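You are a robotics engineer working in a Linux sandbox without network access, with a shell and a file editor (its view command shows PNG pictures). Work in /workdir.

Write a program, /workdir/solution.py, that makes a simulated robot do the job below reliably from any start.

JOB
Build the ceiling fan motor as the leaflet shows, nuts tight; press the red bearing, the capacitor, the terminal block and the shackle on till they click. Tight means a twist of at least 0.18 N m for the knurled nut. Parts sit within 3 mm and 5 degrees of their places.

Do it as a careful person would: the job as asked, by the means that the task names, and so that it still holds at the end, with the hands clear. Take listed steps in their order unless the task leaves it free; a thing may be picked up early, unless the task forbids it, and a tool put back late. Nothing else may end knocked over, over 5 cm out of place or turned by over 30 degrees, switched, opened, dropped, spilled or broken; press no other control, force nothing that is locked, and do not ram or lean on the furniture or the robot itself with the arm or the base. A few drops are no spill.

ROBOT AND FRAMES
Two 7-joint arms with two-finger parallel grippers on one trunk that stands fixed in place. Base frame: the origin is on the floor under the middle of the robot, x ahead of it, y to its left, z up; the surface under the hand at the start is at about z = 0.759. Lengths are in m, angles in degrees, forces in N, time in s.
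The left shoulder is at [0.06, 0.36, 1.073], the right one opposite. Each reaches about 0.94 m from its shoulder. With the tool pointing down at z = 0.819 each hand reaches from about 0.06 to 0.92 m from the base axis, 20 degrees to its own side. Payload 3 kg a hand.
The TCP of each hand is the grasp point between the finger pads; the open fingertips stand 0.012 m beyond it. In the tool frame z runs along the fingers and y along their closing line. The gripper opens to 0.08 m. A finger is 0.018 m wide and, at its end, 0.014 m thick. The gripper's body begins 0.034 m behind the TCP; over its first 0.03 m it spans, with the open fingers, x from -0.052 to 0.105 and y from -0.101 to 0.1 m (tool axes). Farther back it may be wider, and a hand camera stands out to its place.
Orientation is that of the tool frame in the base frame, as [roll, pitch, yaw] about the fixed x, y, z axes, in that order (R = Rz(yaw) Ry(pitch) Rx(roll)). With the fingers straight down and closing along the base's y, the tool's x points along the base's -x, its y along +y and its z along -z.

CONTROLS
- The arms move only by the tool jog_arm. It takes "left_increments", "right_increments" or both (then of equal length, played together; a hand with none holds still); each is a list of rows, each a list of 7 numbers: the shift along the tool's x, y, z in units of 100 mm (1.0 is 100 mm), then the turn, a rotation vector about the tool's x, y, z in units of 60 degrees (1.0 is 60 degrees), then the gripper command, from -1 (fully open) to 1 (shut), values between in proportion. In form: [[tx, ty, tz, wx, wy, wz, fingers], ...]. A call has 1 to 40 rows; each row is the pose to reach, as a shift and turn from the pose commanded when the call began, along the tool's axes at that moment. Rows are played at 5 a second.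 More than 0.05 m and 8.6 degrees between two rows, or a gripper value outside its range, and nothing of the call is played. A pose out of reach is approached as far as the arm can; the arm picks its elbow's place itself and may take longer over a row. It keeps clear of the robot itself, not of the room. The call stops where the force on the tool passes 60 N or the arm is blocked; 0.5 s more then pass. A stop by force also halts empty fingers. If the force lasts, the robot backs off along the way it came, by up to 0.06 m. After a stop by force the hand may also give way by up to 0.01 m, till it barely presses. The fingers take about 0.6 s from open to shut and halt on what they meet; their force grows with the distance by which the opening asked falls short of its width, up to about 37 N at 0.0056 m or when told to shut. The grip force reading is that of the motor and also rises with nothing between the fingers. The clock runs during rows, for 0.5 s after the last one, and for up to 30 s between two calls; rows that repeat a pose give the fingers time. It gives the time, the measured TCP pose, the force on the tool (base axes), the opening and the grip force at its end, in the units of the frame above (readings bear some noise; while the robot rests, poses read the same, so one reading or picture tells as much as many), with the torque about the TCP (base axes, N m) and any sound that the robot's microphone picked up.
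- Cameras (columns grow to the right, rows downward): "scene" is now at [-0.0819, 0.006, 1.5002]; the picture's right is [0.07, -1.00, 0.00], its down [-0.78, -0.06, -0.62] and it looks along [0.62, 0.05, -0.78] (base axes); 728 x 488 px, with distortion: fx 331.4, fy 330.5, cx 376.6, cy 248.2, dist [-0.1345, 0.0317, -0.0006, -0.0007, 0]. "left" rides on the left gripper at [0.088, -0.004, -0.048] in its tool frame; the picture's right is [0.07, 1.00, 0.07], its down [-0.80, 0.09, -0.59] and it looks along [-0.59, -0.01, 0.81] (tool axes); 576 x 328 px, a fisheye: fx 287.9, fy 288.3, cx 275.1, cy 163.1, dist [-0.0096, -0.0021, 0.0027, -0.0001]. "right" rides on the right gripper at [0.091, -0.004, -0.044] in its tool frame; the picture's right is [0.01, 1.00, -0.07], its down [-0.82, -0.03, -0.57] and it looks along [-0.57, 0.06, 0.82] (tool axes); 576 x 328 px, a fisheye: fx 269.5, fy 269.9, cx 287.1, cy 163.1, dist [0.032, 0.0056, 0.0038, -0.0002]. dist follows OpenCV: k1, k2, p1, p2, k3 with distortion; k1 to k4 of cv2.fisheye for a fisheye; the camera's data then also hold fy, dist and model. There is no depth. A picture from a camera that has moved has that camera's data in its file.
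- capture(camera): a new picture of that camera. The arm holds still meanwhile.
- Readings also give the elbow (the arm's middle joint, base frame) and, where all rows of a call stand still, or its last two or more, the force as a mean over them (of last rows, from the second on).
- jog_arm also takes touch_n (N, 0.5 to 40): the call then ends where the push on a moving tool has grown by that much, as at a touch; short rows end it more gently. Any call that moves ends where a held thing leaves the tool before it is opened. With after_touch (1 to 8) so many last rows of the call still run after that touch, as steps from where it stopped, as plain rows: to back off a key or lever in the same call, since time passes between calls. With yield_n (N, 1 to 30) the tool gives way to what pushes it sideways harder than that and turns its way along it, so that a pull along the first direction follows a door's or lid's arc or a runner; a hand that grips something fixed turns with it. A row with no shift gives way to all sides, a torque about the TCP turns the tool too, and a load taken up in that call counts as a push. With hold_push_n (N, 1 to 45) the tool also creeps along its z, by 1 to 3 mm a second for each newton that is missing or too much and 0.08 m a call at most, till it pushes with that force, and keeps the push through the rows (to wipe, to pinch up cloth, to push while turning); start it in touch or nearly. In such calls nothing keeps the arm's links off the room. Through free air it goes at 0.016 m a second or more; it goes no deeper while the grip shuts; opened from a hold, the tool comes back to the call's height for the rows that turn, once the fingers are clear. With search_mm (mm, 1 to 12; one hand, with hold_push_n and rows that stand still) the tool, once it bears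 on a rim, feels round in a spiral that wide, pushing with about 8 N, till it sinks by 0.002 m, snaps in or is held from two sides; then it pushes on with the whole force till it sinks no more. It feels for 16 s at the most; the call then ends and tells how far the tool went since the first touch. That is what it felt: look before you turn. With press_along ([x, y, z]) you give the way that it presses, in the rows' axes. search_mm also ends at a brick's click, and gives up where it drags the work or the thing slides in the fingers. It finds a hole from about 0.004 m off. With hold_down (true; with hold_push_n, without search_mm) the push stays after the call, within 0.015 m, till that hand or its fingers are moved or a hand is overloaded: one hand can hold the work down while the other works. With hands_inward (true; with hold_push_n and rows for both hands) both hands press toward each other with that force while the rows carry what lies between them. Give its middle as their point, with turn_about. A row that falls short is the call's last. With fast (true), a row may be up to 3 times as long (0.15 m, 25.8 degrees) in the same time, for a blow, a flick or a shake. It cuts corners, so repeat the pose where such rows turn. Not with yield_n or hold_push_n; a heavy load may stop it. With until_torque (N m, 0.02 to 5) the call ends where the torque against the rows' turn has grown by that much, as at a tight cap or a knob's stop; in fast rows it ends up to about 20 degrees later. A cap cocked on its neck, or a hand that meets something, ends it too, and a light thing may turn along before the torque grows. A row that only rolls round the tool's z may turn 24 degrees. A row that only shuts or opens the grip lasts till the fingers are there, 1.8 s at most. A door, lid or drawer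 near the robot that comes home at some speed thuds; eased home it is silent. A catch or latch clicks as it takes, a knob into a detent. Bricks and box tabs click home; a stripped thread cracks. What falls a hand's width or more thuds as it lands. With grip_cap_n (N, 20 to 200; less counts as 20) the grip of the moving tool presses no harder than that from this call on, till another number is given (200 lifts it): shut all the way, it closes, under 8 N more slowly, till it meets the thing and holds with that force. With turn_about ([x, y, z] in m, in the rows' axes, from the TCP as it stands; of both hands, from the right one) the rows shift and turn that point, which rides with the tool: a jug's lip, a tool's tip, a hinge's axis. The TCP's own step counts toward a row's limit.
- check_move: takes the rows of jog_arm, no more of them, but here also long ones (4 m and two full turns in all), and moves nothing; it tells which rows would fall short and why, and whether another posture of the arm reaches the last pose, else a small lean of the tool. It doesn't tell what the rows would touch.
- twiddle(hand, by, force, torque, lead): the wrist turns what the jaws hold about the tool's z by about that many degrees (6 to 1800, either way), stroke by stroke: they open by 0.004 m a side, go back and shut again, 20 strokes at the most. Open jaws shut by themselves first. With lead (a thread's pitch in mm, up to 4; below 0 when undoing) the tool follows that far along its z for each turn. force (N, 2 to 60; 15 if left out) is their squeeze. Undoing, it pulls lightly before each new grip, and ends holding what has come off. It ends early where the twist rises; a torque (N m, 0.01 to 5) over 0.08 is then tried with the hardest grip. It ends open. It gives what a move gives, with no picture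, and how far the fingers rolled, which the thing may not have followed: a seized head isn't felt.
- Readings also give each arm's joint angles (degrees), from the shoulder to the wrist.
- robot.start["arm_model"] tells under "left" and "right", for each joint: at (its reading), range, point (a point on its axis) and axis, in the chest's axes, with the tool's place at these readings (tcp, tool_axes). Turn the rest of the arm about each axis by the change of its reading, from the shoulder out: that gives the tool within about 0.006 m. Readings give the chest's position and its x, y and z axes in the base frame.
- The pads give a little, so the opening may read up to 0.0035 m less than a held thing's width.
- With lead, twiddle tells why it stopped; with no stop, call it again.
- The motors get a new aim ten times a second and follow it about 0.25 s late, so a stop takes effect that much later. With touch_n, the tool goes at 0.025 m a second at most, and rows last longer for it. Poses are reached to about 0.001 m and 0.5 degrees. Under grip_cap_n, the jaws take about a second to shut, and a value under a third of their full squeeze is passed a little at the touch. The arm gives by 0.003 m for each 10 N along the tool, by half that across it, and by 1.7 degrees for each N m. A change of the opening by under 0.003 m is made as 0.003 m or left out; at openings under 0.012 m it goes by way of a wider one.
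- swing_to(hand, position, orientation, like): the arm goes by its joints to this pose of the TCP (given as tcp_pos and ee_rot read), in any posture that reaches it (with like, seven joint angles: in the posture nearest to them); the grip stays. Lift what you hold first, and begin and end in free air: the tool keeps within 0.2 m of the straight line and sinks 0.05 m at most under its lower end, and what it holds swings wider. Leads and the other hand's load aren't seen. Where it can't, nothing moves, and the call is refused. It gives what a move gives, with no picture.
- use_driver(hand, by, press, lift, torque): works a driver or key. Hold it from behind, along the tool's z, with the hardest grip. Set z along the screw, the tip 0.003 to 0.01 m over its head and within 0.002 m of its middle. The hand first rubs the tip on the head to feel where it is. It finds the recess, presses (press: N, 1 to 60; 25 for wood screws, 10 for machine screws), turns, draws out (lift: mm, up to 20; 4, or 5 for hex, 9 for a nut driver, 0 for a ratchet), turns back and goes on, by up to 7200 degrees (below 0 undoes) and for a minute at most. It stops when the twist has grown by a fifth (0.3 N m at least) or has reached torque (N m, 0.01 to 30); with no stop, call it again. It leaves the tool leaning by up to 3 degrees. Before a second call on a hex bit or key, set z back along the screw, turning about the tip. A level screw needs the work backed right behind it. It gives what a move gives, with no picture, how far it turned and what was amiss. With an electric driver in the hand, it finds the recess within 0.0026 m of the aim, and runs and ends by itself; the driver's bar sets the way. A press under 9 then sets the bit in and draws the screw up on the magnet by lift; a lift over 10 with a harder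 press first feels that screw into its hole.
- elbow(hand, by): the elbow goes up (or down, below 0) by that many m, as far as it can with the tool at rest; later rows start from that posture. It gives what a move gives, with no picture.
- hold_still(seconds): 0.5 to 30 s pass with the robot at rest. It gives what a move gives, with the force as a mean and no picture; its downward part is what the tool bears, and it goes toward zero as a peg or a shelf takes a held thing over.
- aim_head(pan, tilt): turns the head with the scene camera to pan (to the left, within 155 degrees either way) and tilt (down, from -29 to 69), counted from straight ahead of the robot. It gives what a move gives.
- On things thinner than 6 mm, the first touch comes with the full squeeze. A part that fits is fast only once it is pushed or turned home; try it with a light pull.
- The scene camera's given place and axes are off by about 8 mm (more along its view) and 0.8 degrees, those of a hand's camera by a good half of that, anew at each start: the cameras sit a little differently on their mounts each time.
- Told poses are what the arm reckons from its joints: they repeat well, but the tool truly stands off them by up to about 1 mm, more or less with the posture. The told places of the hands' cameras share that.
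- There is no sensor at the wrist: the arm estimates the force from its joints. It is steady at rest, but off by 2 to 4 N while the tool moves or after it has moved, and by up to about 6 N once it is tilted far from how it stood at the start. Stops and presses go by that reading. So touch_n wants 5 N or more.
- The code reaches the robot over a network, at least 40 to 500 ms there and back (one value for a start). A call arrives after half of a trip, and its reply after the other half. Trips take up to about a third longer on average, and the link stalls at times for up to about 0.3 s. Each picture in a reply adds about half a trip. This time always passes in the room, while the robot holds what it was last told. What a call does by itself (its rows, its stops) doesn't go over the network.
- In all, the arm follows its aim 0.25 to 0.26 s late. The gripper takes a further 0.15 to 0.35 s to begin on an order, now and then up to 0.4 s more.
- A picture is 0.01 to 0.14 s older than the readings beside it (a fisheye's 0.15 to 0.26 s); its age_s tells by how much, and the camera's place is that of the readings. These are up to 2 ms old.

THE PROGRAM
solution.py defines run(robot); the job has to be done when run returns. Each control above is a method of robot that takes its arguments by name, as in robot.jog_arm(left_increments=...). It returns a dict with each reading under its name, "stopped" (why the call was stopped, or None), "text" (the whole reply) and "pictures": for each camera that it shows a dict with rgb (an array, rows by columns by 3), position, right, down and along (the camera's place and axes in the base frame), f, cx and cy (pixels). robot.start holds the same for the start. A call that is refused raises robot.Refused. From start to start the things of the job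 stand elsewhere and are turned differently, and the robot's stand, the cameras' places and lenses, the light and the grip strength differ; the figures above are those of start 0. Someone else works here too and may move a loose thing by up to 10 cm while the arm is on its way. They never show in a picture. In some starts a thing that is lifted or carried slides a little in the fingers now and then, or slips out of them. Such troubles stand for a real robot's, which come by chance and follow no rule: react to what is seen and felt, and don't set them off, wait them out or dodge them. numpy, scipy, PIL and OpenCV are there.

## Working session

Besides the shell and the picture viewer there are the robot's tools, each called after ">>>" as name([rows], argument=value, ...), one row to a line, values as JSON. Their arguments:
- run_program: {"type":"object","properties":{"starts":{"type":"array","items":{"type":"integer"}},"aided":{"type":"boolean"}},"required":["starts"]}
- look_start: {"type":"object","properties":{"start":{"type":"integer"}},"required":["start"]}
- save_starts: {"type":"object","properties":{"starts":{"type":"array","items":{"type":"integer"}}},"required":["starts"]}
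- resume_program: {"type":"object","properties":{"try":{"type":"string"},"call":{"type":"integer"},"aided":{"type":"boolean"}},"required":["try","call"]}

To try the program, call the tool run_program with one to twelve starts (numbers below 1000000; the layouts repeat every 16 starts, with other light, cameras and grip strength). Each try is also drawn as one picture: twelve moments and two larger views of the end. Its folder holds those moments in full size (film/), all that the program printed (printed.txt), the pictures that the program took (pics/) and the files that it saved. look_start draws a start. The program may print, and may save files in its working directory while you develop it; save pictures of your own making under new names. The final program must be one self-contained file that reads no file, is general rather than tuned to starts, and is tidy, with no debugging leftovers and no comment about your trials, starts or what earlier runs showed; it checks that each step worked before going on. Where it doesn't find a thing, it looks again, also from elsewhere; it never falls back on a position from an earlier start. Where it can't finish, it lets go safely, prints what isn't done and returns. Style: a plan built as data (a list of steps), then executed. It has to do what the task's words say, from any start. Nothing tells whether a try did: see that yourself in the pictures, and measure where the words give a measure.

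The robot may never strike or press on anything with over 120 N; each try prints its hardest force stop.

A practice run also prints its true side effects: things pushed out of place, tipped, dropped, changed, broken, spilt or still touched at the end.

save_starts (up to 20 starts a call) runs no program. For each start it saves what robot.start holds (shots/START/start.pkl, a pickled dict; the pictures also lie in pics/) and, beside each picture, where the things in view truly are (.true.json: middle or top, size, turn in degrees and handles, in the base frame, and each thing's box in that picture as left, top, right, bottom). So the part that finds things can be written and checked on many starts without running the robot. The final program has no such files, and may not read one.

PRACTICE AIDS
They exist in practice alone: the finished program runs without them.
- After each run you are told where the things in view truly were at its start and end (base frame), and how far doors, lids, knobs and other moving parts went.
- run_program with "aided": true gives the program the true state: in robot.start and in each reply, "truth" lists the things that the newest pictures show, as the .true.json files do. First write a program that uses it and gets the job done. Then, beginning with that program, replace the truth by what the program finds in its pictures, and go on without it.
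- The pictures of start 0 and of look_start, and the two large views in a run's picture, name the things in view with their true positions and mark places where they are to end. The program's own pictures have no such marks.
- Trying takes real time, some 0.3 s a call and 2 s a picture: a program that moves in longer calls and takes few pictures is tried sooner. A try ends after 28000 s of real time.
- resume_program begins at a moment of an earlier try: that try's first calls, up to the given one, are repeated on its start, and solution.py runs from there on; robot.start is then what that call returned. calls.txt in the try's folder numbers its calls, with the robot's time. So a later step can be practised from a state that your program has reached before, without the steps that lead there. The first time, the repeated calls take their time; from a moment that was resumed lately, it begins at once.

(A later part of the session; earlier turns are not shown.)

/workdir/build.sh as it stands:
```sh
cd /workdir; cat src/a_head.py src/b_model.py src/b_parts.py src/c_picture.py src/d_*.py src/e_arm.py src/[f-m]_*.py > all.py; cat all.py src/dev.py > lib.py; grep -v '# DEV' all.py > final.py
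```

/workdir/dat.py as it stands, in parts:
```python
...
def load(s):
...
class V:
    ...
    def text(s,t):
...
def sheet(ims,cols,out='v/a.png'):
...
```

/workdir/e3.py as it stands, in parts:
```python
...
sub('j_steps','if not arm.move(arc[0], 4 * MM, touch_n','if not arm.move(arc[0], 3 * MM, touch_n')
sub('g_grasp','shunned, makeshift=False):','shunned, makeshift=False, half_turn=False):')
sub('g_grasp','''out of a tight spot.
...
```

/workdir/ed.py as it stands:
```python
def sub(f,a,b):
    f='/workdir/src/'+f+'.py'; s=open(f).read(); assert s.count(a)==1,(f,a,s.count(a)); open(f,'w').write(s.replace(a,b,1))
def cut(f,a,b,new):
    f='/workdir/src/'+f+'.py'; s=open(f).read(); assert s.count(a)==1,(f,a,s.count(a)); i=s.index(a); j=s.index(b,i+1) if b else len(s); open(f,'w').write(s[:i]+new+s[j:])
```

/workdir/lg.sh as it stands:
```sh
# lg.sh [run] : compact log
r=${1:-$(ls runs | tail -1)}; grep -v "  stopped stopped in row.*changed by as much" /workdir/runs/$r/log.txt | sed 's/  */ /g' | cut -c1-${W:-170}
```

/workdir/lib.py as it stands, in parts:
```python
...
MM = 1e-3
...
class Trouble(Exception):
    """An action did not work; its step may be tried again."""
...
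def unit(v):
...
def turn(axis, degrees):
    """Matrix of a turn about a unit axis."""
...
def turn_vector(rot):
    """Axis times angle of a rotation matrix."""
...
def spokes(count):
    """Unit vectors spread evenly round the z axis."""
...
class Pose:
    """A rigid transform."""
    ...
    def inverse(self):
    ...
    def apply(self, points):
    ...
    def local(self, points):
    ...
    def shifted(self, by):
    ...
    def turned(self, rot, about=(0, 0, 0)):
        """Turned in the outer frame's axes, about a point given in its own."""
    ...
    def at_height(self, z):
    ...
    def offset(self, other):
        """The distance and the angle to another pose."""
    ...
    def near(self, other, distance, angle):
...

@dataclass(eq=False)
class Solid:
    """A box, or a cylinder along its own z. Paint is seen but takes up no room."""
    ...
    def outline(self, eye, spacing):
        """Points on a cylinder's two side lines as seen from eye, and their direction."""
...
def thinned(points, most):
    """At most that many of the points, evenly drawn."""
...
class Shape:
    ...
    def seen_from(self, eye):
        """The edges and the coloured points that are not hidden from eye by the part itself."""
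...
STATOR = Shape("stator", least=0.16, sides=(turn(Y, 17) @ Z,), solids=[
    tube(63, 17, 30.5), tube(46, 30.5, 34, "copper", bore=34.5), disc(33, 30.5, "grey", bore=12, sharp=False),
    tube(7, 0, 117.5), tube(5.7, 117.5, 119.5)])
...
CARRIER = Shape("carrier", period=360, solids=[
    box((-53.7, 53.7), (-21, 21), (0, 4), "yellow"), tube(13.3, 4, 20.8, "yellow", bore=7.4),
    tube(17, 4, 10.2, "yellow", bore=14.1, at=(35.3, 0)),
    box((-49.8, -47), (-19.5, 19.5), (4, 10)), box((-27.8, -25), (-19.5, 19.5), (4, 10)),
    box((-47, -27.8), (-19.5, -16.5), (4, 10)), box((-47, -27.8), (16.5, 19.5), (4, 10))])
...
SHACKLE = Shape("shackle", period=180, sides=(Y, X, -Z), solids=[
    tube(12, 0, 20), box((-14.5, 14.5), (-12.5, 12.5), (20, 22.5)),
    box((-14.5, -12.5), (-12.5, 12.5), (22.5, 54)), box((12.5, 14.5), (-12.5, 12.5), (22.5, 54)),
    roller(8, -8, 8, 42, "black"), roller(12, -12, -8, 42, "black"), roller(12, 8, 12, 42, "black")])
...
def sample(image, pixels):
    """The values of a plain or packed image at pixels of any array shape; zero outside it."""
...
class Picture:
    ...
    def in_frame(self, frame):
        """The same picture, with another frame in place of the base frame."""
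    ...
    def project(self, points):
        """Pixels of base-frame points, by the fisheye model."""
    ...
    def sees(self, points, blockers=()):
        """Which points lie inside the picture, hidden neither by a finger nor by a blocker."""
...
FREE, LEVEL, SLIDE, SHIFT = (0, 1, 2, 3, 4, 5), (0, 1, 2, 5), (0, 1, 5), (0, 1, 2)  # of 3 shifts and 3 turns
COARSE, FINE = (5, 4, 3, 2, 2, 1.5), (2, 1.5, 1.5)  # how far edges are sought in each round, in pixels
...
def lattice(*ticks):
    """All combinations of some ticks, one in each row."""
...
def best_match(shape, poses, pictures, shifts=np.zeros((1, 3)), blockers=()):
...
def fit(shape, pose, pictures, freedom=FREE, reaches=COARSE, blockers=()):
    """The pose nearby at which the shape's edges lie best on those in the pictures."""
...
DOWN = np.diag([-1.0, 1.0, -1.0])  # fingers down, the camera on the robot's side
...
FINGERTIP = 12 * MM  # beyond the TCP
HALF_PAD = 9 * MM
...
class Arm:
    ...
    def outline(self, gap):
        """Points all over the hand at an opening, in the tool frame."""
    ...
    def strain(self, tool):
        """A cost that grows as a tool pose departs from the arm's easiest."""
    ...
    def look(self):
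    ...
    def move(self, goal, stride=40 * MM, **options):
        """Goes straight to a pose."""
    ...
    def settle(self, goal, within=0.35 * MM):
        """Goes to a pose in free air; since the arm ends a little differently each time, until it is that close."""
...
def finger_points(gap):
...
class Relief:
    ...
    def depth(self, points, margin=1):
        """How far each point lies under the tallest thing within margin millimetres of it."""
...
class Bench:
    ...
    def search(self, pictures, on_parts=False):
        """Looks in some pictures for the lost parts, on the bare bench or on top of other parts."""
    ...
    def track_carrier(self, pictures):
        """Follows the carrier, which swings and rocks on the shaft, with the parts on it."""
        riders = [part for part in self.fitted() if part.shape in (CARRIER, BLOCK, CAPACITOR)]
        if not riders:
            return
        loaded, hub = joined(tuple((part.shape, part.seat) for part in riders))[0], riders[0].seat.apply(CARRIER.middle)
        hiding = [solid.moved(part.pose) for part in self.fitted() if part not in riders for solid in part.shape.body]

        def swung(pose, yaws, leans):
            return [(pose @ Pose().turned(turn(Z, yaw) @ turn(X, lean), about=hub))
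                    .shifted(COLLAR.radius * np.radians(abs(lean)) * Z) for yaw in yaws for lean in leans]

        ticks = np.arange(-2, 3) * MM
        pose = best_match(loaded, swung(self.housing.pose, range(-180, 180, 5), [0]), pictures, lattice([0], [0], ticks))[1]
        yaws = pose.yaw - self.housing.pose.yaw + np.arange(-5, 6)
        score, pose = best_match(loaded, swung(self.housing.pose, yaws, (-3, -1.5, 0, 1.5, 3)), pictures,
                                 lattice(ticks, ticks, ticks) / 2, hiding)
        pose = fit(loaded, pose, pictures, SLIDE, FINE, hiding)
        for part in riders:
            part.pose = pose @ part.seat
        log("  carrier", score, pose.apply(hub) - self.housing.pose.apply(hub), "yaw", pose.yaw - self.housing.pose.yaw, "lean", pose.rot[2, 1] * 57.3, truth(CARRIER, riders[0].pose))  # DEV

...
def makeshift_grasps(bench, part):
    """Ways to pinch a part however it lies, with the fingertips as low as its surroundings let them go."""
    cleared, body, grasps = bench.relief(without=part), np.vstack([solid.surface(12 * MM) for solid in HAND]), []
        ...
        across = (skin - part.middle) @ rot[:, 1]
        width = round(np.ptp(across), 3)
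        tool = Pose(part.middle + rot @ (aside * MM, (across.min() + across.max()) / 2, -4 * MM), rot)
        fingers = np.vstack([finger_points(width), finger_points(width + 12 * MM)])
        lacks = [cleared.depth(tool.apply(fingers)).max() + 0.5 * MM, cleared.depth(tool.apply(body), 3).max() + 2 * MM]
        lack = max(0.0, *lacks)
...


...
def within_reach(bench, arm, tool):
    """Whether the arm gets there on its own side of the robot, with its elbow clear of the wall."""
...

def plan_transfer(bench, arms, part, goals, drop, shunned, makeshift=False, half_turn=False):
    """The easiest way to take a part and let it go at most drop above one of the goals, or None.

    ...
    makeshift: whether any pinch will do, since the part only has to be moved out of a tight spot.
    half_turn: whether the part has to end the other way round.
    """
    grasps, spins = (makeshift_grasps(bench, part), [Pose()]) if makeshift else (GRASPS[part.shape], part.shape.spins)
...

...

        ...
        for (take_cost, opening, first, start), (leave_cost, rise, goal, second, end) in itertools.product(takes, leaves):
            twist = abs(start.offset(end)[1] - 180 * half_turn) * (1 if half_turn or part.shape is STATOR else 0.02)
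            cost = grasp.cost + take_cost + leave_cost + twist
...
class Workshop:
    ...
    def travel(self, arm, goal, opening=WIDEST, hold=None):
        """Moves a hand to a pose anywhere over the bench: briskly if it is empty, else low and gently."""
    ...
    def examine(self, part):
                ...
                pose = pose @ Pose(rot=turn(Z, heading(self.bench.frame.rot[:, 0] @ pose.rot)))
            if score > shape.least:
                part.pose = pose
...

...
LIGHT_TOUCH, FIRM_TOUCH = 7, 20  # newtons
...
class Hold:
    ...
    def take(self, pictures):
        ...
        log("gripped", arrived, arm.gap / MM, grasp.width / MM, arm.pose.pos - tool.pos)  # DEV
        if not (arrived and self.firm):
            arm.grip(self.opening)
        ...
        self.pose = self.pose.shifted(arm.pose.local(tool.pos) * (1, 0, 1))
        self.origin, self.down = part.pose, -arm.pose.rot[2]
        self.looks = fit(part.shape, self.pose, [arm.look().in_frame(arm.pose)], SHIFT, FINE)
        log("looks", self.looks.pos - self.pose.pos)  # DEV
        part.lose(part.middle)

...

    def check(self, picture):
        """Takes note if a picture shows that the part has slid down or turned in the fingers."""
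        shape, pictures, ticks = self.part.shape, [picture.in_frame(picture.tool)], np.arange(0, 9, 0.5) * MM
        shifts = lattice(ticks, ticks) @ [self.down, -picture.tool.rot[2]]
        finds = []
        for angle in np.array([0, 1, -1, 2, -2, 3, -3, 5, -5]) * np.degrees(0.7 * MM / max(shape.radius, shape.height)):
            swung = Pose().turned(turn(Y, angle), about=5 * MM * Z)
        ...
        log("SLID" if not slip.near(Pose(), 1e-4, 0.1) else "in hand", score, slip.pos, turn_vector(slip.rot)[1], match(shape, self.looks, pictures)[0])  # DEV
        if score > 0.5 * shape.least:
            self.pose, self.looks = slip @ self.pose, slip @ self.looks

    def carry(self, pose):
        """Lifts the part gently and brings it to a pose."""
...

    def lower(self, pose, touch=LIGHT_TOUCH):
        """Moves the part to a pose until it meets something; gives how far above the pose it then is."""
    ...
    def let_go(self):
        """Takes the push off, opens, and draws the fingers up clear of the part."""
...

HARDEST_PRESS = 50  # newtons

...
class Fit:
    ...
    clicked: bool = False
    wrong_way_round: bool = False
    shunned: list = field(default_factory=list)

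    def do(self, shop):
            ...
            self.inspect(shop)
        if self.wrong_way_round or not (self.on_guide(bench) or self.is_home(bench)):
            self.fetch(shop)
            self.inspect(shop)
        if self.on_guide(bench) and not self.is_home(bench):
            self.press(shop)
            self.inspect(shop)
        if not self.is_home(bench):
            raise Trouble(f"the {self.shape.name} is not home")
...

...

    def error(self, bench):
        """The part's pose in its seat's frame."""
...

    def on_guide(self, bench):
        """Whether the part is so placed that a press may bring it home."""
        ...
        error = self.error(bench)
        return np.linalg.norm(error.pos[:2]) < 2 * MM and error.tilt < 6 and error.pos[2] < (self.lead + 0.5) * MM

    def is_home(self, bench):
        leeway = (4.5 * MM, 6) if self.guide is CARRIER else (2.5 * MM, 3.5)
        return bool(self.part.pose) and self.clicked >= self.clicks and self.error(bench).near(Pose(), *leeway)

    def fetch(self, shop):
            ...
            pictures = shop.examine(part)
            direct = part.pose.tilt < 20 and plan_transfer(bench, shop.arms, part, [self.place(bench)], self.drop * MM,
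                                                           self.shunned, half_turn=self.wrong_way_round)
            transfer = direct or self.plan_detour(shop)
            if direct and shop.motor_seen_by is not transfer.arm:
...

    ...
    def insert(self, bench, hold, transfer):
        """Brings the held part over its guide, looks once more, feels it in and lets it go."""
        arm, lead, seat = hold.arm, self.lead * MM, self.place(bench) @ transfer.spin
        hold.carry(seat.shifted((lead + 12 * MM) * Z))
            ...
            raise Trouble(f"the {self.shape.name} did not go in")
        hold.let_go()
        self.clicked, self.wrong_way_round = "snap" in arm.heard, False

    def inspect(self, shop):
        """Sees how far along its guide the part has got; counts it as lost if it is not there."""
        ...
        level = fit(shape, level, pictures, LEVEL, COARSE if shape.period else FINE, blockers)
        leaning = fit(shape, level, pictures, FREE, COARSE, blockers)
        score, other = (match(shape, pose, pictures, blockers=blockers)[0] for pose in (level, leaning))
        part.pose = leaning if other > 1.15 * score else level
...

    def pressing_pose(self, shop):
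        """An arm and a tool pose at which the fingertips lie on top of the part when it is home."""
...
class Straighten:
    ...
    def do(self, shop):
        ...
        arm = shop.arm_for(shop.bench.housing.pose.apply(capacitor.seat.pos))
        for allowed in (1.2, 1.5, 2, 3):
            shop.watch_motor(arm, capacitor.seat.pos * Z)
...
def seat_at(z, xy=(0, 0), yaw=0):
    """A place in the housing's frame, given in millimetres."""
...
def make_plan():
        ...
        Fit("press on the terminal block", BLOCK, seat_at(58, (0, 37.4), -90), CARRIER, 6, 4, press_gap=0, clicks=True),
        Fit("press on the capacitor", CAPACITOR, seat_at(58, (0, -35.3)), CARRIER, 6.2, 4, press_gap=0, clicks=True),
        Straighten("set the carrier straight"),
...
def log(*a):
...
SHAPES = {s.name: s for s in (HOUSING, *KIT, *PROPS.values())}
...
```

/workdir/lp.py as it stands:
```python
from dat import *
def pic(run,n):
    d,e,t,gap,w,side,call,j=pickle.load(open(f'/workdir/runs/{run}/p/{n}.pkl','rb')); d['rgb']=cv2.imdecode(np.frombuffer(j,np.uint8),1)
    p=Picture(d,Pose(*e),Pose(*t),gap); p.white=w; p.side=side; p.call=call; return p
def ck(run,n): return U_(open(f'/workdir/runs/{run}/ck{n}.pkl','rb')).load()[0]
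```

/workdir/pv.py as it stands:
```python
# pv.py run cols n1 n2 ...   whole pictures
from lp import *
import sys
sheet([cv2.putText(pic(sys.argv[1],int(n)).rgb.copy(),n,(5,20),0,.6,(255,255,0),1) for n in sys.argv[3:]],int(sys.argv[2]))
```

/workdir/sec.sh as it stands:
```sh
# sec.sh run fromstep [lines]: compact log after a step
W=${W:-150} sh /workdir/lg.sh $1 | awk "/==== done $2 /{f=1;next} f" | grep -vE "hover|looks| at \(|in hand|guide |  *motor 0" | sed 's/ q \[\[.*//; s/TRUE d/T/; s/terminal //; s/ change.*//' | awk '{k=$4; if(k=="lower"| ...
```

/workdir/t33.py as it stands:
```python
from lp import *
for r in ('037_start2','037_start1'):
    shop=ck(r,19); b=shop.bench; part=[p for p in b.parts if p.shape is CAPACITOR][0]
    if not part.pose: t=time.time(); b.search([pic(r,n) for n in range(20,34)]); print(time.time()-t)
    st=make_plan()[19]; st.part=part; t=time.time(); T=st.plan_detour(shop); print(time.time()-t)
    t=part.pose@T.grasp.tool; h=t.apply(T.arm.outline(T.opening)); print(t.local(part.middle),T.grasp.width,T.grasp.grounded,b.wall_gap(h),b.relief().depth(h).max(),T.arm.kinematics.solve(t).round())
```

```bash
cd /workdir; cat > cs.sh <<'E'
# cs.sh run step starts...: one line per start of what happened in that step
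r=$1; n=$2; shift; shift
for s in "$@"; do echo -n "$s: "; awk "/==== done $((n-1)) /{f=1;next} /==== done $n /{f=0} f" /workdir/runs/${r}_start$s/log.txt | awk '$4=="at"{printf "L%s,%s,%s ", $5,$6,$7} $4=="press"{printf "%.0f@%.0f ", $5,$6} $4=="inspect"{printf "I%s(z%s t%.0f y%.0f ", $5,$9,$11,$13} $4=="TROUBLE"{printf "!! "} $4=="plan"{printf "P "} $4=="~"{printf "%s ",substr($6,1,4)} $4=="SLID"{printf "slid "}' | cut -c1-${W:-400}; echo; done | grep .
E
sh cs.sh 037 19 1 2 3 4 5 6 8 10 11 15; for n in 2 3 4 5 7 17 18; do echo "step $n"; W=150 sh cs.sh 037 $n 1 2 3 4 5 6 8 10 11 15 | awk 'gsub(/L\(/,"L(")>1 || /!!/'; done
```

```text
1: P L(0.2,0.4,1.0) I0.48(z2.8) t4 y1 snap 5@-0 I0.41(z1.3) t2 y-1 
2: P P L(0.1,0.2,0.8) I0.58(z2.6) t3 y1 8@1 10@0 11@0 snap 13@-1 I0.51(z0.4) t4 y-0 
3: P slid L(0.0,0.5,2.2) I0.54(z2.9) t5 y-0 10@2 13@1 15@1 17@1 22@1 23@1 26@1 snap 24@-0 I0.44(z1.3) t2 y1 
4: P L(-0.0,0.8,1.1) I0.55(z0.7) t1 y1 8@1 10@1 11@0 11@0 17@0 20@0 22@0 24@-0 28@-0 30@-0 34@0 36@0 39@0 41@0 44@0 46@0 snap 5@1 I0.48(z0.4) t1 y1 
5: P L(-0.5,0.5,0.9) I0.49(z1.5) t4 y-1 8@1 10@1 10@0 14@1 13@0 19@1 22@1 26@1 28@1 32@0 34@0 38@0 39@0 snap 42@-0 I0.41(z1.3) t2 y0 
6: P !! I0.10(z6.6) t8 y1 P slid L(0.1,-0.3,1.2) I0.58(z3.5) t1 y1 6@1 8@1 12@1 14@1 16@0 19@0 23@0 25@0 29@0 31@0 36@0 38@0 snap 39@-1 I0.45(z0.8) t4 y1 
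8: P slid L(-0.1,0.7,4.1) I0.31(z4.5) t5 y1 !! P L(0.1,0.0,6.6) L(0.1,0.5,6.7) L(0.3,-0.8,7.1) L(0.6,0.3,6.6) L(-0.3,-0.6,6.9) L(-0.6,0.5,6.7) L(0.2,1.5,2.1) I0.60(z3.2) t0 y1 9@1 snap 13@0 I0.50(z0.3) t1 y0 
10: P !! I0.08(z2.0) t3 y2 P P L(0.1,0.2,0.6) I0.45(z2.0) t2 y-1 7@-0 8@-0 13@-0 15@-0 19@-0 snap 19@-1 I0.44(z0.7) t4 y-1 
11: P L(0.4,0.6,1.9) I0.54(z3.0) t3 y1 7@1 9@1 12@1 15@0 16@0 18@-0 22@-0 23@-0 25@-0 28@-0 29@-0 snap 32@-1 I0.45(z0.9) t1 y1 
15: P P L(-0.1,0.6,1.1) I0.58(z1.8) t2 y0 8@1 9@1 10@1 15@1 17@1 20@0 22@0 24@0 28@0 30@0 34@0 snap 33@-2 I0.41(z0.7) t3 y-0 
step 2
1: P !! P L(0.0,-0.2,1.9) I0.68(z1.3) t1 y-0 7@1 9@1 13@1 15@1 snap 18@-0 I0.68(z-0.0) t1 y0 
10: P !! P L(-0.6,-0.1,3.3) I0.73(z2.2) t1 y1 6@2 8@2 10@2 16@2 18@2 20@2 snap 21@1 I0.72(z0.7) t1 y-1 
step 3
step 4
step 5
step 7
step 17
6: P thud !! I0.04(z-0.5) t10 y0 P L(-0.0,-0.2,0.3) I0.56(z-1.1) t0 y0 
step 18
3: P !! I0.01(z47.5) t2 y0 P L(-0.1,0.2,1.7) I0.58(z0.1) t1 y0 
```

```bash
cd /workdir; for s in 1 2 3 4 5 6 8 10 11 15; do echo "$s $(grep -B4 "done 19" runs/037_start$s/log.txt | grep -E 'inspect|carrier' | tail -2 | sed 's/.*TRUE//' | tr '\n' ' ')"; done; python - <<'E'
import json,glob
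for f in sorted(glob.glob('/workdir/shots/*/pics/*scene*.true.json'))[:4]:
    t=json.load(open(f)); t=t['things'] if isinstance(t,dict) else t
    for x in t:
        if any(k in x['name'] for k in('can cap','shackle','block')): print(json.dumps(x)[:330])
E
sh sec.sh 037_start8 18 9
```

```text
1  none  d[0.1, -0.6, -1.1] yaw -95.0 tilt 2 z [0.863, 0.888] 
2  none  d[0.1, 0.6, -0.5] yaw -86.0 tilt 3 z [0.862, 0.888] 
3  none  d[-0.3, -1.4, 0.8] yaw -87.0 tilt 0 z [0.857, 0.878] 
4  none  d[-0.1, -0.6, 0.2] yaw -87.0 tilt 0 z [0.863, 0.884] 
5  none  d[0.1, -0.2, 1.0] yaw -82.0 tilt 3 z [0.853, 0.881] 
6  none  d[-0.4, -0.8, 1.0] yaw -85.0 tilt 0 z [0.862, 0.883] 
8  none  d[0.2, -1.2, -0.6] yaw -89.0 tilt 0 z [0.858, 0.88] 
10  none  d[0.2, 0.1, -0.2] yaw -86.0 tilt 3 z [0.871, 0.898] 
11  none  d[0.1, -1.0, 0.4] yaw -95.0 tilt 0 z [0.866, 0.887] 
15  none  d[0.4, 0.1, 1.3] yaw -81.0 tilt 0 z [0.868, 0.889] 
 466 740 p105 examine block 0.57 (497.2 -398.6 771.1) tilt 0.00 yaw 110.29
 466 740 p105 plan block right cost 8.90 pitch 15.00 open 48.40 yaws -249.71 -269.79 tilts 15.00 15.00 rise 0.00
 473 752 p107 carrier 0.59 (-0.2 0.1 -0.1) yaw 0.65 lean 1.50 T[0.8, 0.5, 0.4] yaw -90.0 tilt 0 z [0.858, 0.879]
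 479 765 p108 gripped True 31.20 31.40 (-0.0 0.1 -0.4)
 484 774 p110 SLID 0.20 (1.0 0.0 0.1) -11.14 0.15
 492 786 p110 lower 7 (-0.1 0.7 4.1) F (-1.6 0.8 0.3) 
 502 798 p112 carrier 0.45 (-0.1 -0.5 -0.6) yaw 0.36 lean 1.50 T[0.8, 0.1, 0.9] yaw -90.0 tilt 0 z [0.858, 0.88]
 502 798 p112 inspect 0.31 0.26 (-5.5 -0.6 4.5) tilt 4.51 yaw 0.71 TRUE none
 502 798 p112 carrier 0.45 (-0.5 -1.0 1.4) yaw 0.96 lean 1.50 T[1.2, 0.9, -1.1] yaw -90.0 tilt 0 z [0.858, 0.88]
```

```bash
cd /workdir
cat > /tmp/p.py <<'E'
from ed import *
# no half turn
sub('g_grasp','shunned, makeshift=False, half_turn=False):','shunned, makeshift=False):')
sub('g_grasp','''    half_turn: whether the part has to end the other way round.
''','')
sub('g_grasp','abs(start.offset(end)[1] - 180 * half_turn) * (1 if half_turn or part.shape is STATOR else 0.02)','start.offset(end)[1] * (1 if part.shape is STATOR else 0.02)')
sub('g_grasp','''        width = round(np.ptp(across), 3)
''','''        width = round(np.ptp(across), 3)
        if width > min(np.ptp(skin @ turn(Z, other) @ rot[:, 1]) for other in (-15, 15)) + 2.5 * MM:
            continue
''')
sub('j_steps','''    wrong_way_round: bool = False
''','')
sub('j_steps','HARDEST_PRESS = 50  # newtons','''HARDEST_PRESS = 55  # newtons
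CARRIER_GIVE = 4  # the carrier tips this far when one of its ends is pressed''')
sub('j_steps','if self.wrong_way_round or not (','if not (')
sub('j_steps','''        if self.on_guide(bench) and not self.is_home(bench):
            self.press(shop)
            self.inspect(shop)
''','''        for _ in range(2):
            if self.on_guide(bench) and not self.is_home(bench):
                self.press(shop)
                self.inspect(shop)
''')
sub('j_steps','''    def error(self, bench):''','''    def loaded_place(self, bench):
        """The seat as it stands under a push. A part that clicks keeps the slant that it then has to its guide."""
        place = self.place(bench)
        if self.guide is not CARRIER:
            return place
        outward = unit((place.pos - bench.housing.pose.pos) * (1, 1, 0))
        return place.turned(turn(np.cross(Z, outward), CARRIER_GIVE))

    def error(self, bench):''')
sub('j_steps','''        return np.linalg.norm(error.pos[:2]) < 2 * MM and error.tilt < 6 and error.pos[2] < (self.lead + 0.5) * MM
''','''        aside, tilt = (4 * MM, 20) if self.lead > 10 else (2.5 * MM, 8)
        return np.linalg.norm(error.pos[:2]) < aside and error.tilt < tilt and error.pos[2] < (self.lead + 0.5) * MM
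''')
sub('j_steps','leeway = (4.5 * MM, 6) if','leeway = (4.5 * MM, 8) if')
sub('j_steps','''            direct = part.pose.tilt < 20 and plan_transfer(bench, shop.arms, part, [self.place(bench)], self.drop * MM,
                                                           self.shunned, half_turn=self.wrong_way_round)
''','''            direct = part.pose.tilt < 20 and plan_transfer(bench, shop.arms, part, [self.place(bench)], self.drop * MM,
                                                           self.shunned)
''')
sub('j_steps','self.lead * MM, self.place(bench) @ transfer.spin','self.lead * MM, self.loaded_place(bench) @ transfer.spin')
sub('j_steps','''        hold.let_go()
        self.clicked, self.wrong_way_round = "snap" in arm.heard, False
''','''        if self.guide is CARRIER and "snap" not in arm.heard:
            hold.lower(seat.shifted(-7 * MM * Z), FIRM_TOUCH)
        hold.let_go()
        self.clicked = "snap" in arm.heard
''')
sub('j_steps','''        leaning = fit(shape, level, pictures, FREE, COARSE, blockers)
''','''        slants = [level.turned(turn(axis, min(11, np.degrees(4 * MM / shape.radius))), shape.middle) for axis in spokes(8)]
        leaning = best_match(shape, [level, *slants], pictures, 1.5 * lattice(ticks, ticks, ticks), blockers)[1]
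        leaning = fit(shape, leaning, pictures, FREE, COARSE, blockers)
''')
cut('j_steps','    def pressing_pose(','@dataclass\nclass Tighten','''    def pressing_pose(self, shop, to_go):
        """An arm, its pose with the fingertips on top of the seated part, and how far above that it has to stop.

        A part that is far up the shaft is first pressed with flat fingertips, which keep it from jamming.
        """
        bench, seat, choices = shop.bench, self.loaded_place(shop.bench), []
        relief, top = bench.relief(without=self.part), seat.apply(self.shape.height * Z)
        for arm, yaw, tilt in itertools.product(shop.arms, range(90, 450, 180 if self.shape is SHACKLE else 15), (0, 50)):
            rot = seat.rot @ turn(Z, yaw) @ turn(Y, tilt) @ DOWN
            tool = Pose(top - rot @ (-HALF_PAD * np.sign(tilt), 0, FINGERTIP), rot)
            rise = max(0.0, relief.depth(tool.apply(arm.outline(self.press_gap * MM + 6 * MM)), 3).max())
            if rise == 0 or rise < to_go - 15 * MM:
                choices.append((arm.strain(tool) + tilt + 10 * (arm is not shop.working), arm, tool, rise))
        for _, arm, tool, rise in sorted(choices, key=lambda choice: choice[0]):
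            if within_reach(bench, arm, tool):
                return arm, tool, rise and rise + 6 * MM
        raise Trouble(f"there is no room to press the {self.shape.name}")

    def press(self, shop):
        """Presses the part down with the fingertips, harder and harder until it has got there."""
        bench, top, to_go = shop.bench, self.shape.height * Z, self.error(shop.bench).pos[2]
        arm, tool, rise = self.pressing_pose(shop, to_go)
        give = self.loaded_place(bench).apply(top) - self.place(bench).apply(top)
        start = tool.shifted((to_go + 12 * MM) * Z - give)
        clear = max(0.0, bench.relief().depth(start.apply(finger_points(0)), 3).max() + 5 * MM)
        shop.travel(arm, start.shifted(clear * Z), self.press_gap * MM)
        arm.settle(start.shifted(clear * Z), within=0.7 * MM)
        unloaded, arm.heard = arm.force, ""
        arm.move(start.at_height(tool.pos[2] + rise - 3 * MM), 2 * MM, touch_n=15)
        for _ in range(80):
            load, short = arm.force - unloaded, arm.pose.pos[2] - tool.pos[2] - rise
            self.clicked |= "snap" in arm.heard
            there = self.clicked if self.clicks else short < 1 * MM and (rise or load[2] > 15)
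            log("  press", load[2], short / MM, load[:2] * MM, (arm.pose.pos - tool.pos)[:2], arm.pose.axis * 10 * MM, arm.heard)  # DEV
            if there or load[2] > HARDEST_PRESS or "limit" in str(arm.stopped):
                break
            sideways = (load - np.clip(load, -4, 4)) * (0.15 * MM, 0.15 * MM, 0)
            arm.move(arm.aim.shifted(give + sideways - np.clip(short / 3, 2 * MM, 4 * MM) * Z), 1.5 * MM)
            give = 0
        arm.move(start, 5 * MM)


''')
sub('j_steps','for allowed in (1.2, 1.5, 2, 3):','for allowed in (1.8, 1.8, 2.2, 3):')
sub('i_hold','if score > 0.5 * shape.least:','if score > shape.least:')
sub('b_parts','at=(35.3, 0)','at=(35.5, 0)')
sub('m_plan','''seat_at(58, (0, -35.3)), CARRIER, 6.2, 4, press_gap=0, clicks=True),''','''seat_at(58, (0, -35.5)), CARRIER, 6.2, 4, press_gap=0, clicks=True,
            touch=FIRM_TOUCH),''')
sub('f_bench','(-3, -1.5, 0, 1.5, 3)','(-3, 0, 3)')
E
PYTHONPATH=. python /tmp/p.py; ./build.sh; V=1 python t33.py | grep -v "^[0-9]"; python pv.py 037_start8 2 109 110; cp v/a.png v/b.png; python - <<'E'
from lp import *
import re
ims=[]
for s in (8,6,10,3,9,5):
    r='037_start%d'%s
    for m in re.finditer(r'p(\d+) SLID (.*)',open(f'runs/{r}/log.txt').read()):
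        if abs(float(m[2].split()[-2]))>4:
            for n in (int(m[1])-1,int(m[1])):
                p=pic(r,n); ims.append(V(p,p.tool.apply(10*MM*Z),.035,230,1.3).text(f'{s} {m[2]}'))
sheet(ims,6)
E
```

```text
   0    0 p0 found capacitor (513.9 -561.0 772.3) tilt 90.00 [0.56, 0.17, 0.06, 0.1, 0.09, 0.07]
   0    0 p0 plan capacitor right cost 35.46 pitch 90.00 open 59.00 yaws -264.38 -309.38 tilts 59.00 59.00 rise 0.00
[-8.19106753e-03 -4.48622471e-14  1.19259930e-02] 0.048 False 0.007975652671489364 -0.0019999999999999575 [ -9.  29.   0. 134. -94.  56. -19.]
   0    0 p0 plan capacitor right cost 13.39 pitch 110.70 open 71.00 yaws -293.12 -293.12 tilts 45.00 45.00 rise 0.00
[ 1.72987508e-16 -3.73189773e-04  4.00000000e-03] 0.054 False 0.01348847910337403 -0.003009968610259108 [ -2.  46.   0.  98. -47.  65. -38.]
```

View /workdir/v/a.png

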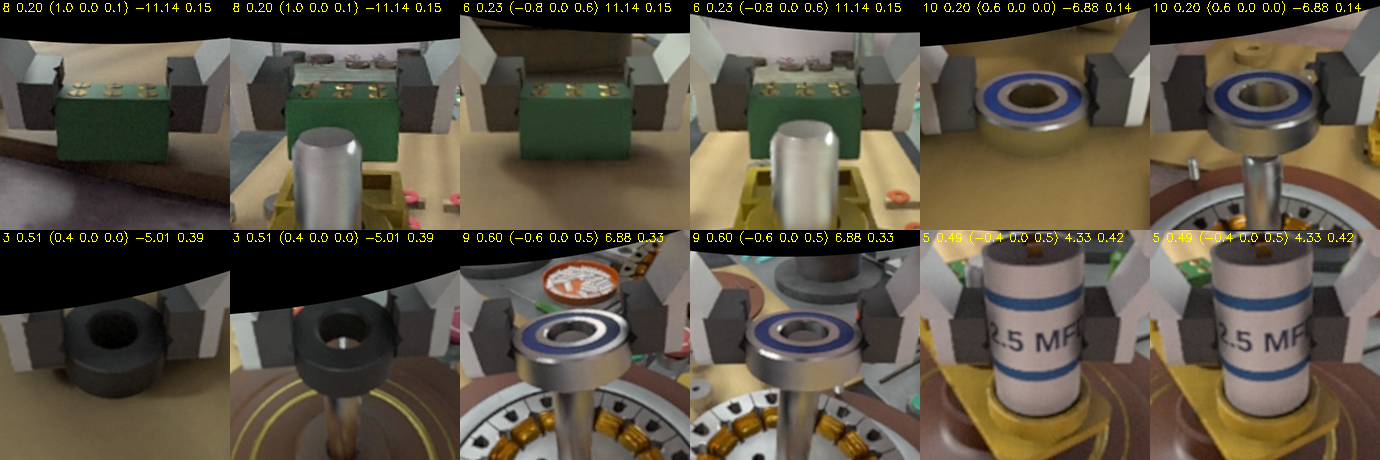

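```bash
cd /workdir; cat > /tmp/p.py <<'E'
from ed import *
sub('g_grasp','''        if width > min(np.ptp(skin @ turn(Z, other) @ rot[:, 1]) for other in (-15, 15)) + 2.5 * MM:''','''        if width > min(np.ptp(skin @ turn(Z, other) @ rot[:, 1]) for other in (-30, -15, 15, 30)) + 2 * MM:''')
cut('i_hold','    def check(self, picture):','    def carry(','''    def check(self, picture):
        """Takes note if a picture shows that the part has slid down or turned in the fingers."""
        slip = find_slip(self.part.shape, self.pose, self.looks, picture.in_frame(picture.tool))
        self.pose = slip @ self.pose

''')
sub('i_hold','''        self.origin, self.down = part.pose, -arm.pose.rot[2]
        self.looks = fit(part.shape, self.pose, [arm.look().in_frame(arm.pose)], SHIFT, FINE)
        log("looks", self.looks.pos - self.pose.pos)  # DEV
''','''        self.origin, self.looks = part.pose, arm.look().in_frame(arm.pose)
''')
open('src/d_wide.py','a').write('''def find_slip(shape, pose, before, after):
    """How a held part has slid down or swung between two pictures, all given in the tool frame."""
    edges, blur = shape.seen_from(pose.local(before.pose.pos))[0], np.arange(-1, 1.1, 0.5) * MM
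    points = thinned((pose.apply(edges[:, None, :3]) + lattice(blur, blur, blur)).reshape(-1, 3), 6000)
    points = thinned(points[before.sees(points)], 600)
    if len(points) < 50:
        return Pose()
    was, ticks, finds = sample(before.grain, before.project(points)), np.arange(0, 9, 0.5) * MM, []
    shifts = np.unique((lattice(ticks, ticks) @ [-before.tool.rot[2], -after.tool.rot[2]]).round(4), axis=0)
    for steps in (0, 1, -1, 2, -2, 3, -3, 5, -5):
        swung = Pose().turned(turn(Y, np.degrees(steps * 0.7 * MM / max(shape.radius, shape.height))), about=5 * MM * Z)
        now = sample(after.grain, after.project(swung.apply(points) + shifts[:, None]))
        scores = unit(now.reshape(len(shifts), -1)) @ unit(was.ravel()) - 0.03 * bool(steps) - 0.03 * shifts.any(1)
        finds.append((scores.max(), swung.shifted(shifts[scores.argmax()])))
        if not steps: still = scores[~shifts.any(1)][0]  # DEV
    score, slip = max(finds, key=lambda find: find[0])
    log("SLID" if not slip.near(Pose(), 1e-4, 0.1) else "in hand", score, slip.pos, turn_vector(slip.rot)[1], still)  # DEV
    return slip if score > 0.5 else Pose()


''')
E
PYTHONPATH=. python /tmp/p.py; ./build.sh; V=1 python t33.py | grep -v "^[0-9]" | tail -2; cat > t37.py <<'E'
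from lp import *
import re,lib,collections
R=collections.defaultdict(list)
for r in sys.argv[1:]:
    for l in open(f'runs/{r}/log.txt'):
        m=re.search(r'examine (.*?) [\d.]+ \((.*?)\) tilt (\S+) yaw (\S+)',l)
        if m: sh=SHAPES[m[1]]; pose=Pose(np.array(m[2].split(),float)*MM-sh.middle,turn(Z,float(m[4])))
        m=re.search(r'p(\d+) gripped',l)
        if m: a=int(m[1])+1
        m=re.search(r'p(\d+) (SLID|in hand)',l)
        if m:
            p,q=pic(r,a),pic(r,int(m[1])); o=[]; lib.log=lambda *a:o.append(a)
            t=time.time(); find_slip(sh,p.tool.inverse()@pose,p.in_frame(p.tool),q.in_frame(q.tool)); o=o[0]
            R[sh.name].append('%d'%(o[1]*100)+('*' if m[2]=='SLID' else '')+('[%s %s %.0f %d]'%(r[9:],(o[2]*1000).round(1),o[3],o[4]*100) if o[0]=='SLID' else ''))
for k,v in R.items(): print(k,*v)
print(time.time()-t)
E
python t37.py 037_start{1,2,3,4,5,6,7,8,9,10,11,15}
```

```text
   0    0 p0 plan capacitor right cost 17.15 pitch 90.00 open 65.00 yaws -263.12 -308.12 tilts 52.00 52.00 rise 0.00
[-5.00000000e-03 -9.03961973e-13  4.00000000e-03] 0.048 False 0.0219846522578252 -0.004738684828681407 [ -3.  40.   0. 111. -77.  53. -36.]
red bearing 88 85 87 84 84 85 88 90 90 79[10 [0.4 0.  1.4] 0 64] 91 89
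rotor ring 82[1 [0.  0.  0.5] 0 80] 83*[2 [0.  0.  0.5] 0 76] 81[3 [0. 0. 0.] -1 78] 68[4 [-0.  0.  0.] 1 68] 85 84 87 81[8 [0. 0. 1.] 0 77] 86 78[10 [0.  0.  0.5] 0 77] 84[11 [0.  0.  0.5] 0 83] 82*
stator 79 74 84 82 75 81 76 79 78 75 82 76
brass spacer 63 79 61 61 70 70 65[7 [-0.3  0.   1. ] 0 61] 75 70[9 [-0.1  0.   0.5] 0 69] 71 78 75
blue bearing 75 83 73 76 81 81 82 79 80 76* 78* 40 86 83
upper cover 81 81 80 74 81 86 82 81 81 84
collar 60 66 56* 61 74 74 74 59[10 [-0.1  0.   0.5] 0 57] 71 64
carrier 61[1 [0.2 0.  0. ] -2 56] 77[2 [0.1 0.  0.5] 0 67] 74 57[4 [0.  0.  0.5] 0 56] 88 85[6 [-0.3  0.   1. ] 0 82] 78 82*[10 [0.  0.  0.5] 0 76] 83 80[15 [-0.1  0.   0.5] 0 79]
terminal block 59 76 84*[3 [-0.3  0.   1. ] 0 70] 73 71 38* 43* 57 56 77 58
capacitor 85 89 84 82 74 92 92* 90 92* 85 88 90 84[10 [0.  0.  0.5] 0 80] 86 80 86 84[11 [-0.1  0.   0. ] 2 83] 94[11 [0.  0.  0.5] 0 92] 87 93* 96
shackle 80
0.046855926513671875
```

```bash
cd /workdir && ls && wc -l src/*.py && cat build.sh d.sh cs.sh sec.sh lg.sh && tail -5 solution.py
```

```text
all.py
build.sh
cal0.py
cs.sh
d.sh
dat.py
data
dims.py
e1.py
e2.py
e3.py
ed.py
exp
f.sh
final.py
geo.py
items.pkl
lg.sh
lib.py
lp.py
meas0.py
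mont.py
pics
prep.py
pv.py
runs
sec.sh
shots
solution.py
src
start0
t1.py
t10.py
t11.py
t12.py
t13.py
t14.py
t2.py
t20.py
t21.py
t22.py
t23.py
t24.py
t25.py
t26.py
t27.py
t3.py
t30.py
t31.py
t32.py
t33.py
t34.py
t35.py
t36.py
t37.py
t4.py
t5.py
t6.py
t7.py
t8.py
t9.py
v
v0.pkl
v1.pkl
wb.py
x.sh
zoom.py
   118 src/a_head.py
   214 src/b_model.py
    60 src/b_parts.py
    26 src/base0.py
   184 src/c_picture.py
   100 src/d_vision.py
   114 src/d_wide.py
    81 src/dev.py
   206 src/e_arm.py
   233 src/f_bench.py
   142 src/g_grasp.py
   212 src/h_shop.py
   117 src/i_hold.py
   329 src/j_steps.py
    64 src/m_plan.py
    33 src/survey.py
  2233 total
cd /workdir; cat src/a_head.py src/b_model.py src/b_parts.py src/c_picture.py src/d_*.py src/e_arm.py src/[f-m]_*.py > all.py; cat all.py src/dev.py > lib.py; grep -v '# DEV' all.py > final.py
# usage: d.sh [stop] [run n]   (dev build; with run n prints the call to resume from)
cd /workdir; ./build.sh; cp lib.py solution.py
echo "CONF['stop']=${1:-None}" >> solution.py
if [ -n "$2" ]; then echo "CONF['resume']=('$2',$3)" >> solution.py
t=$(grep "==== done $3 " runs/$2/log.txt | awk '{print $1}'); e=$(tail -1 runs/$2/log.txt | awk '{print $1}'); c=$(tail -1 runs/$2/calls.txt | awk '{print $1}')
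grep -q " END " runs/$2/log.txt && t=$((t+c-e))
echo "CONF['call']=$t" >> solution.py; echo resume at $t; fi
# cs.sh run step starts...: one line per start of what happened in that step
r=$1; n=$2; shift; shift
for s in "$@"; do echo -n "$s: "; awk "/==== done $((n-1)) /{f=1;next} /==== done $n /{f=0} f" /workdir/runs/${r}_start$s/log.txt | awk '$4=="at"{printf "L%s,%s,%s ", $5,$6,$7} $4=="press"{printf "%.0f@%.0f ", $5,$6} $4=="inspect"{printf "I%s(z%s t%.0f y%.0f ", $5,$9,$11,$13} $4=="TROUBLE"{printf "!! "} $4=="plan"{printf "P "} $4=="~"{printf "%s ",substr($6,1,4)} $4=="SLID"{printf "slid "}' | cut -c1-${W:-400}; echo; done | grep .
# sec.sh run fromstep [lines]: compact log after a step
W=${W:-150} sh /workdir/lg.sh $1 | awk "/==== done $2 /{f=1;next} f" | grep -vE "hover|looks| at \(|in hand|guide |  *motor 0" | sed 's/ q \[\[.*//; s/TRUE d/T/; s/terminal //; s/ change.*//' | awk '{k=$4; if(k=="lower"||k=="press"){n++; if(n>3){last=$0; next}} else {if(n>3) print "  ..." n " " last; n=0} print}' | head -${3:-40}
# lg.sh [run] : compact log
r=${1:-$(ls runs | tail -1)}; grep -v "  stopped stopped in row.*changed by as much" /workdir/runs/$r/log.txt | sed 's/  */ /g' | cut -c1-${W:-170}
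def run(robot):
    STATE["robot"] = Counting(robot)
    _run(STATE["robot"])
CONF['stop']=None
CONF['skip']=range(8,17); CONF['tries']=3
```

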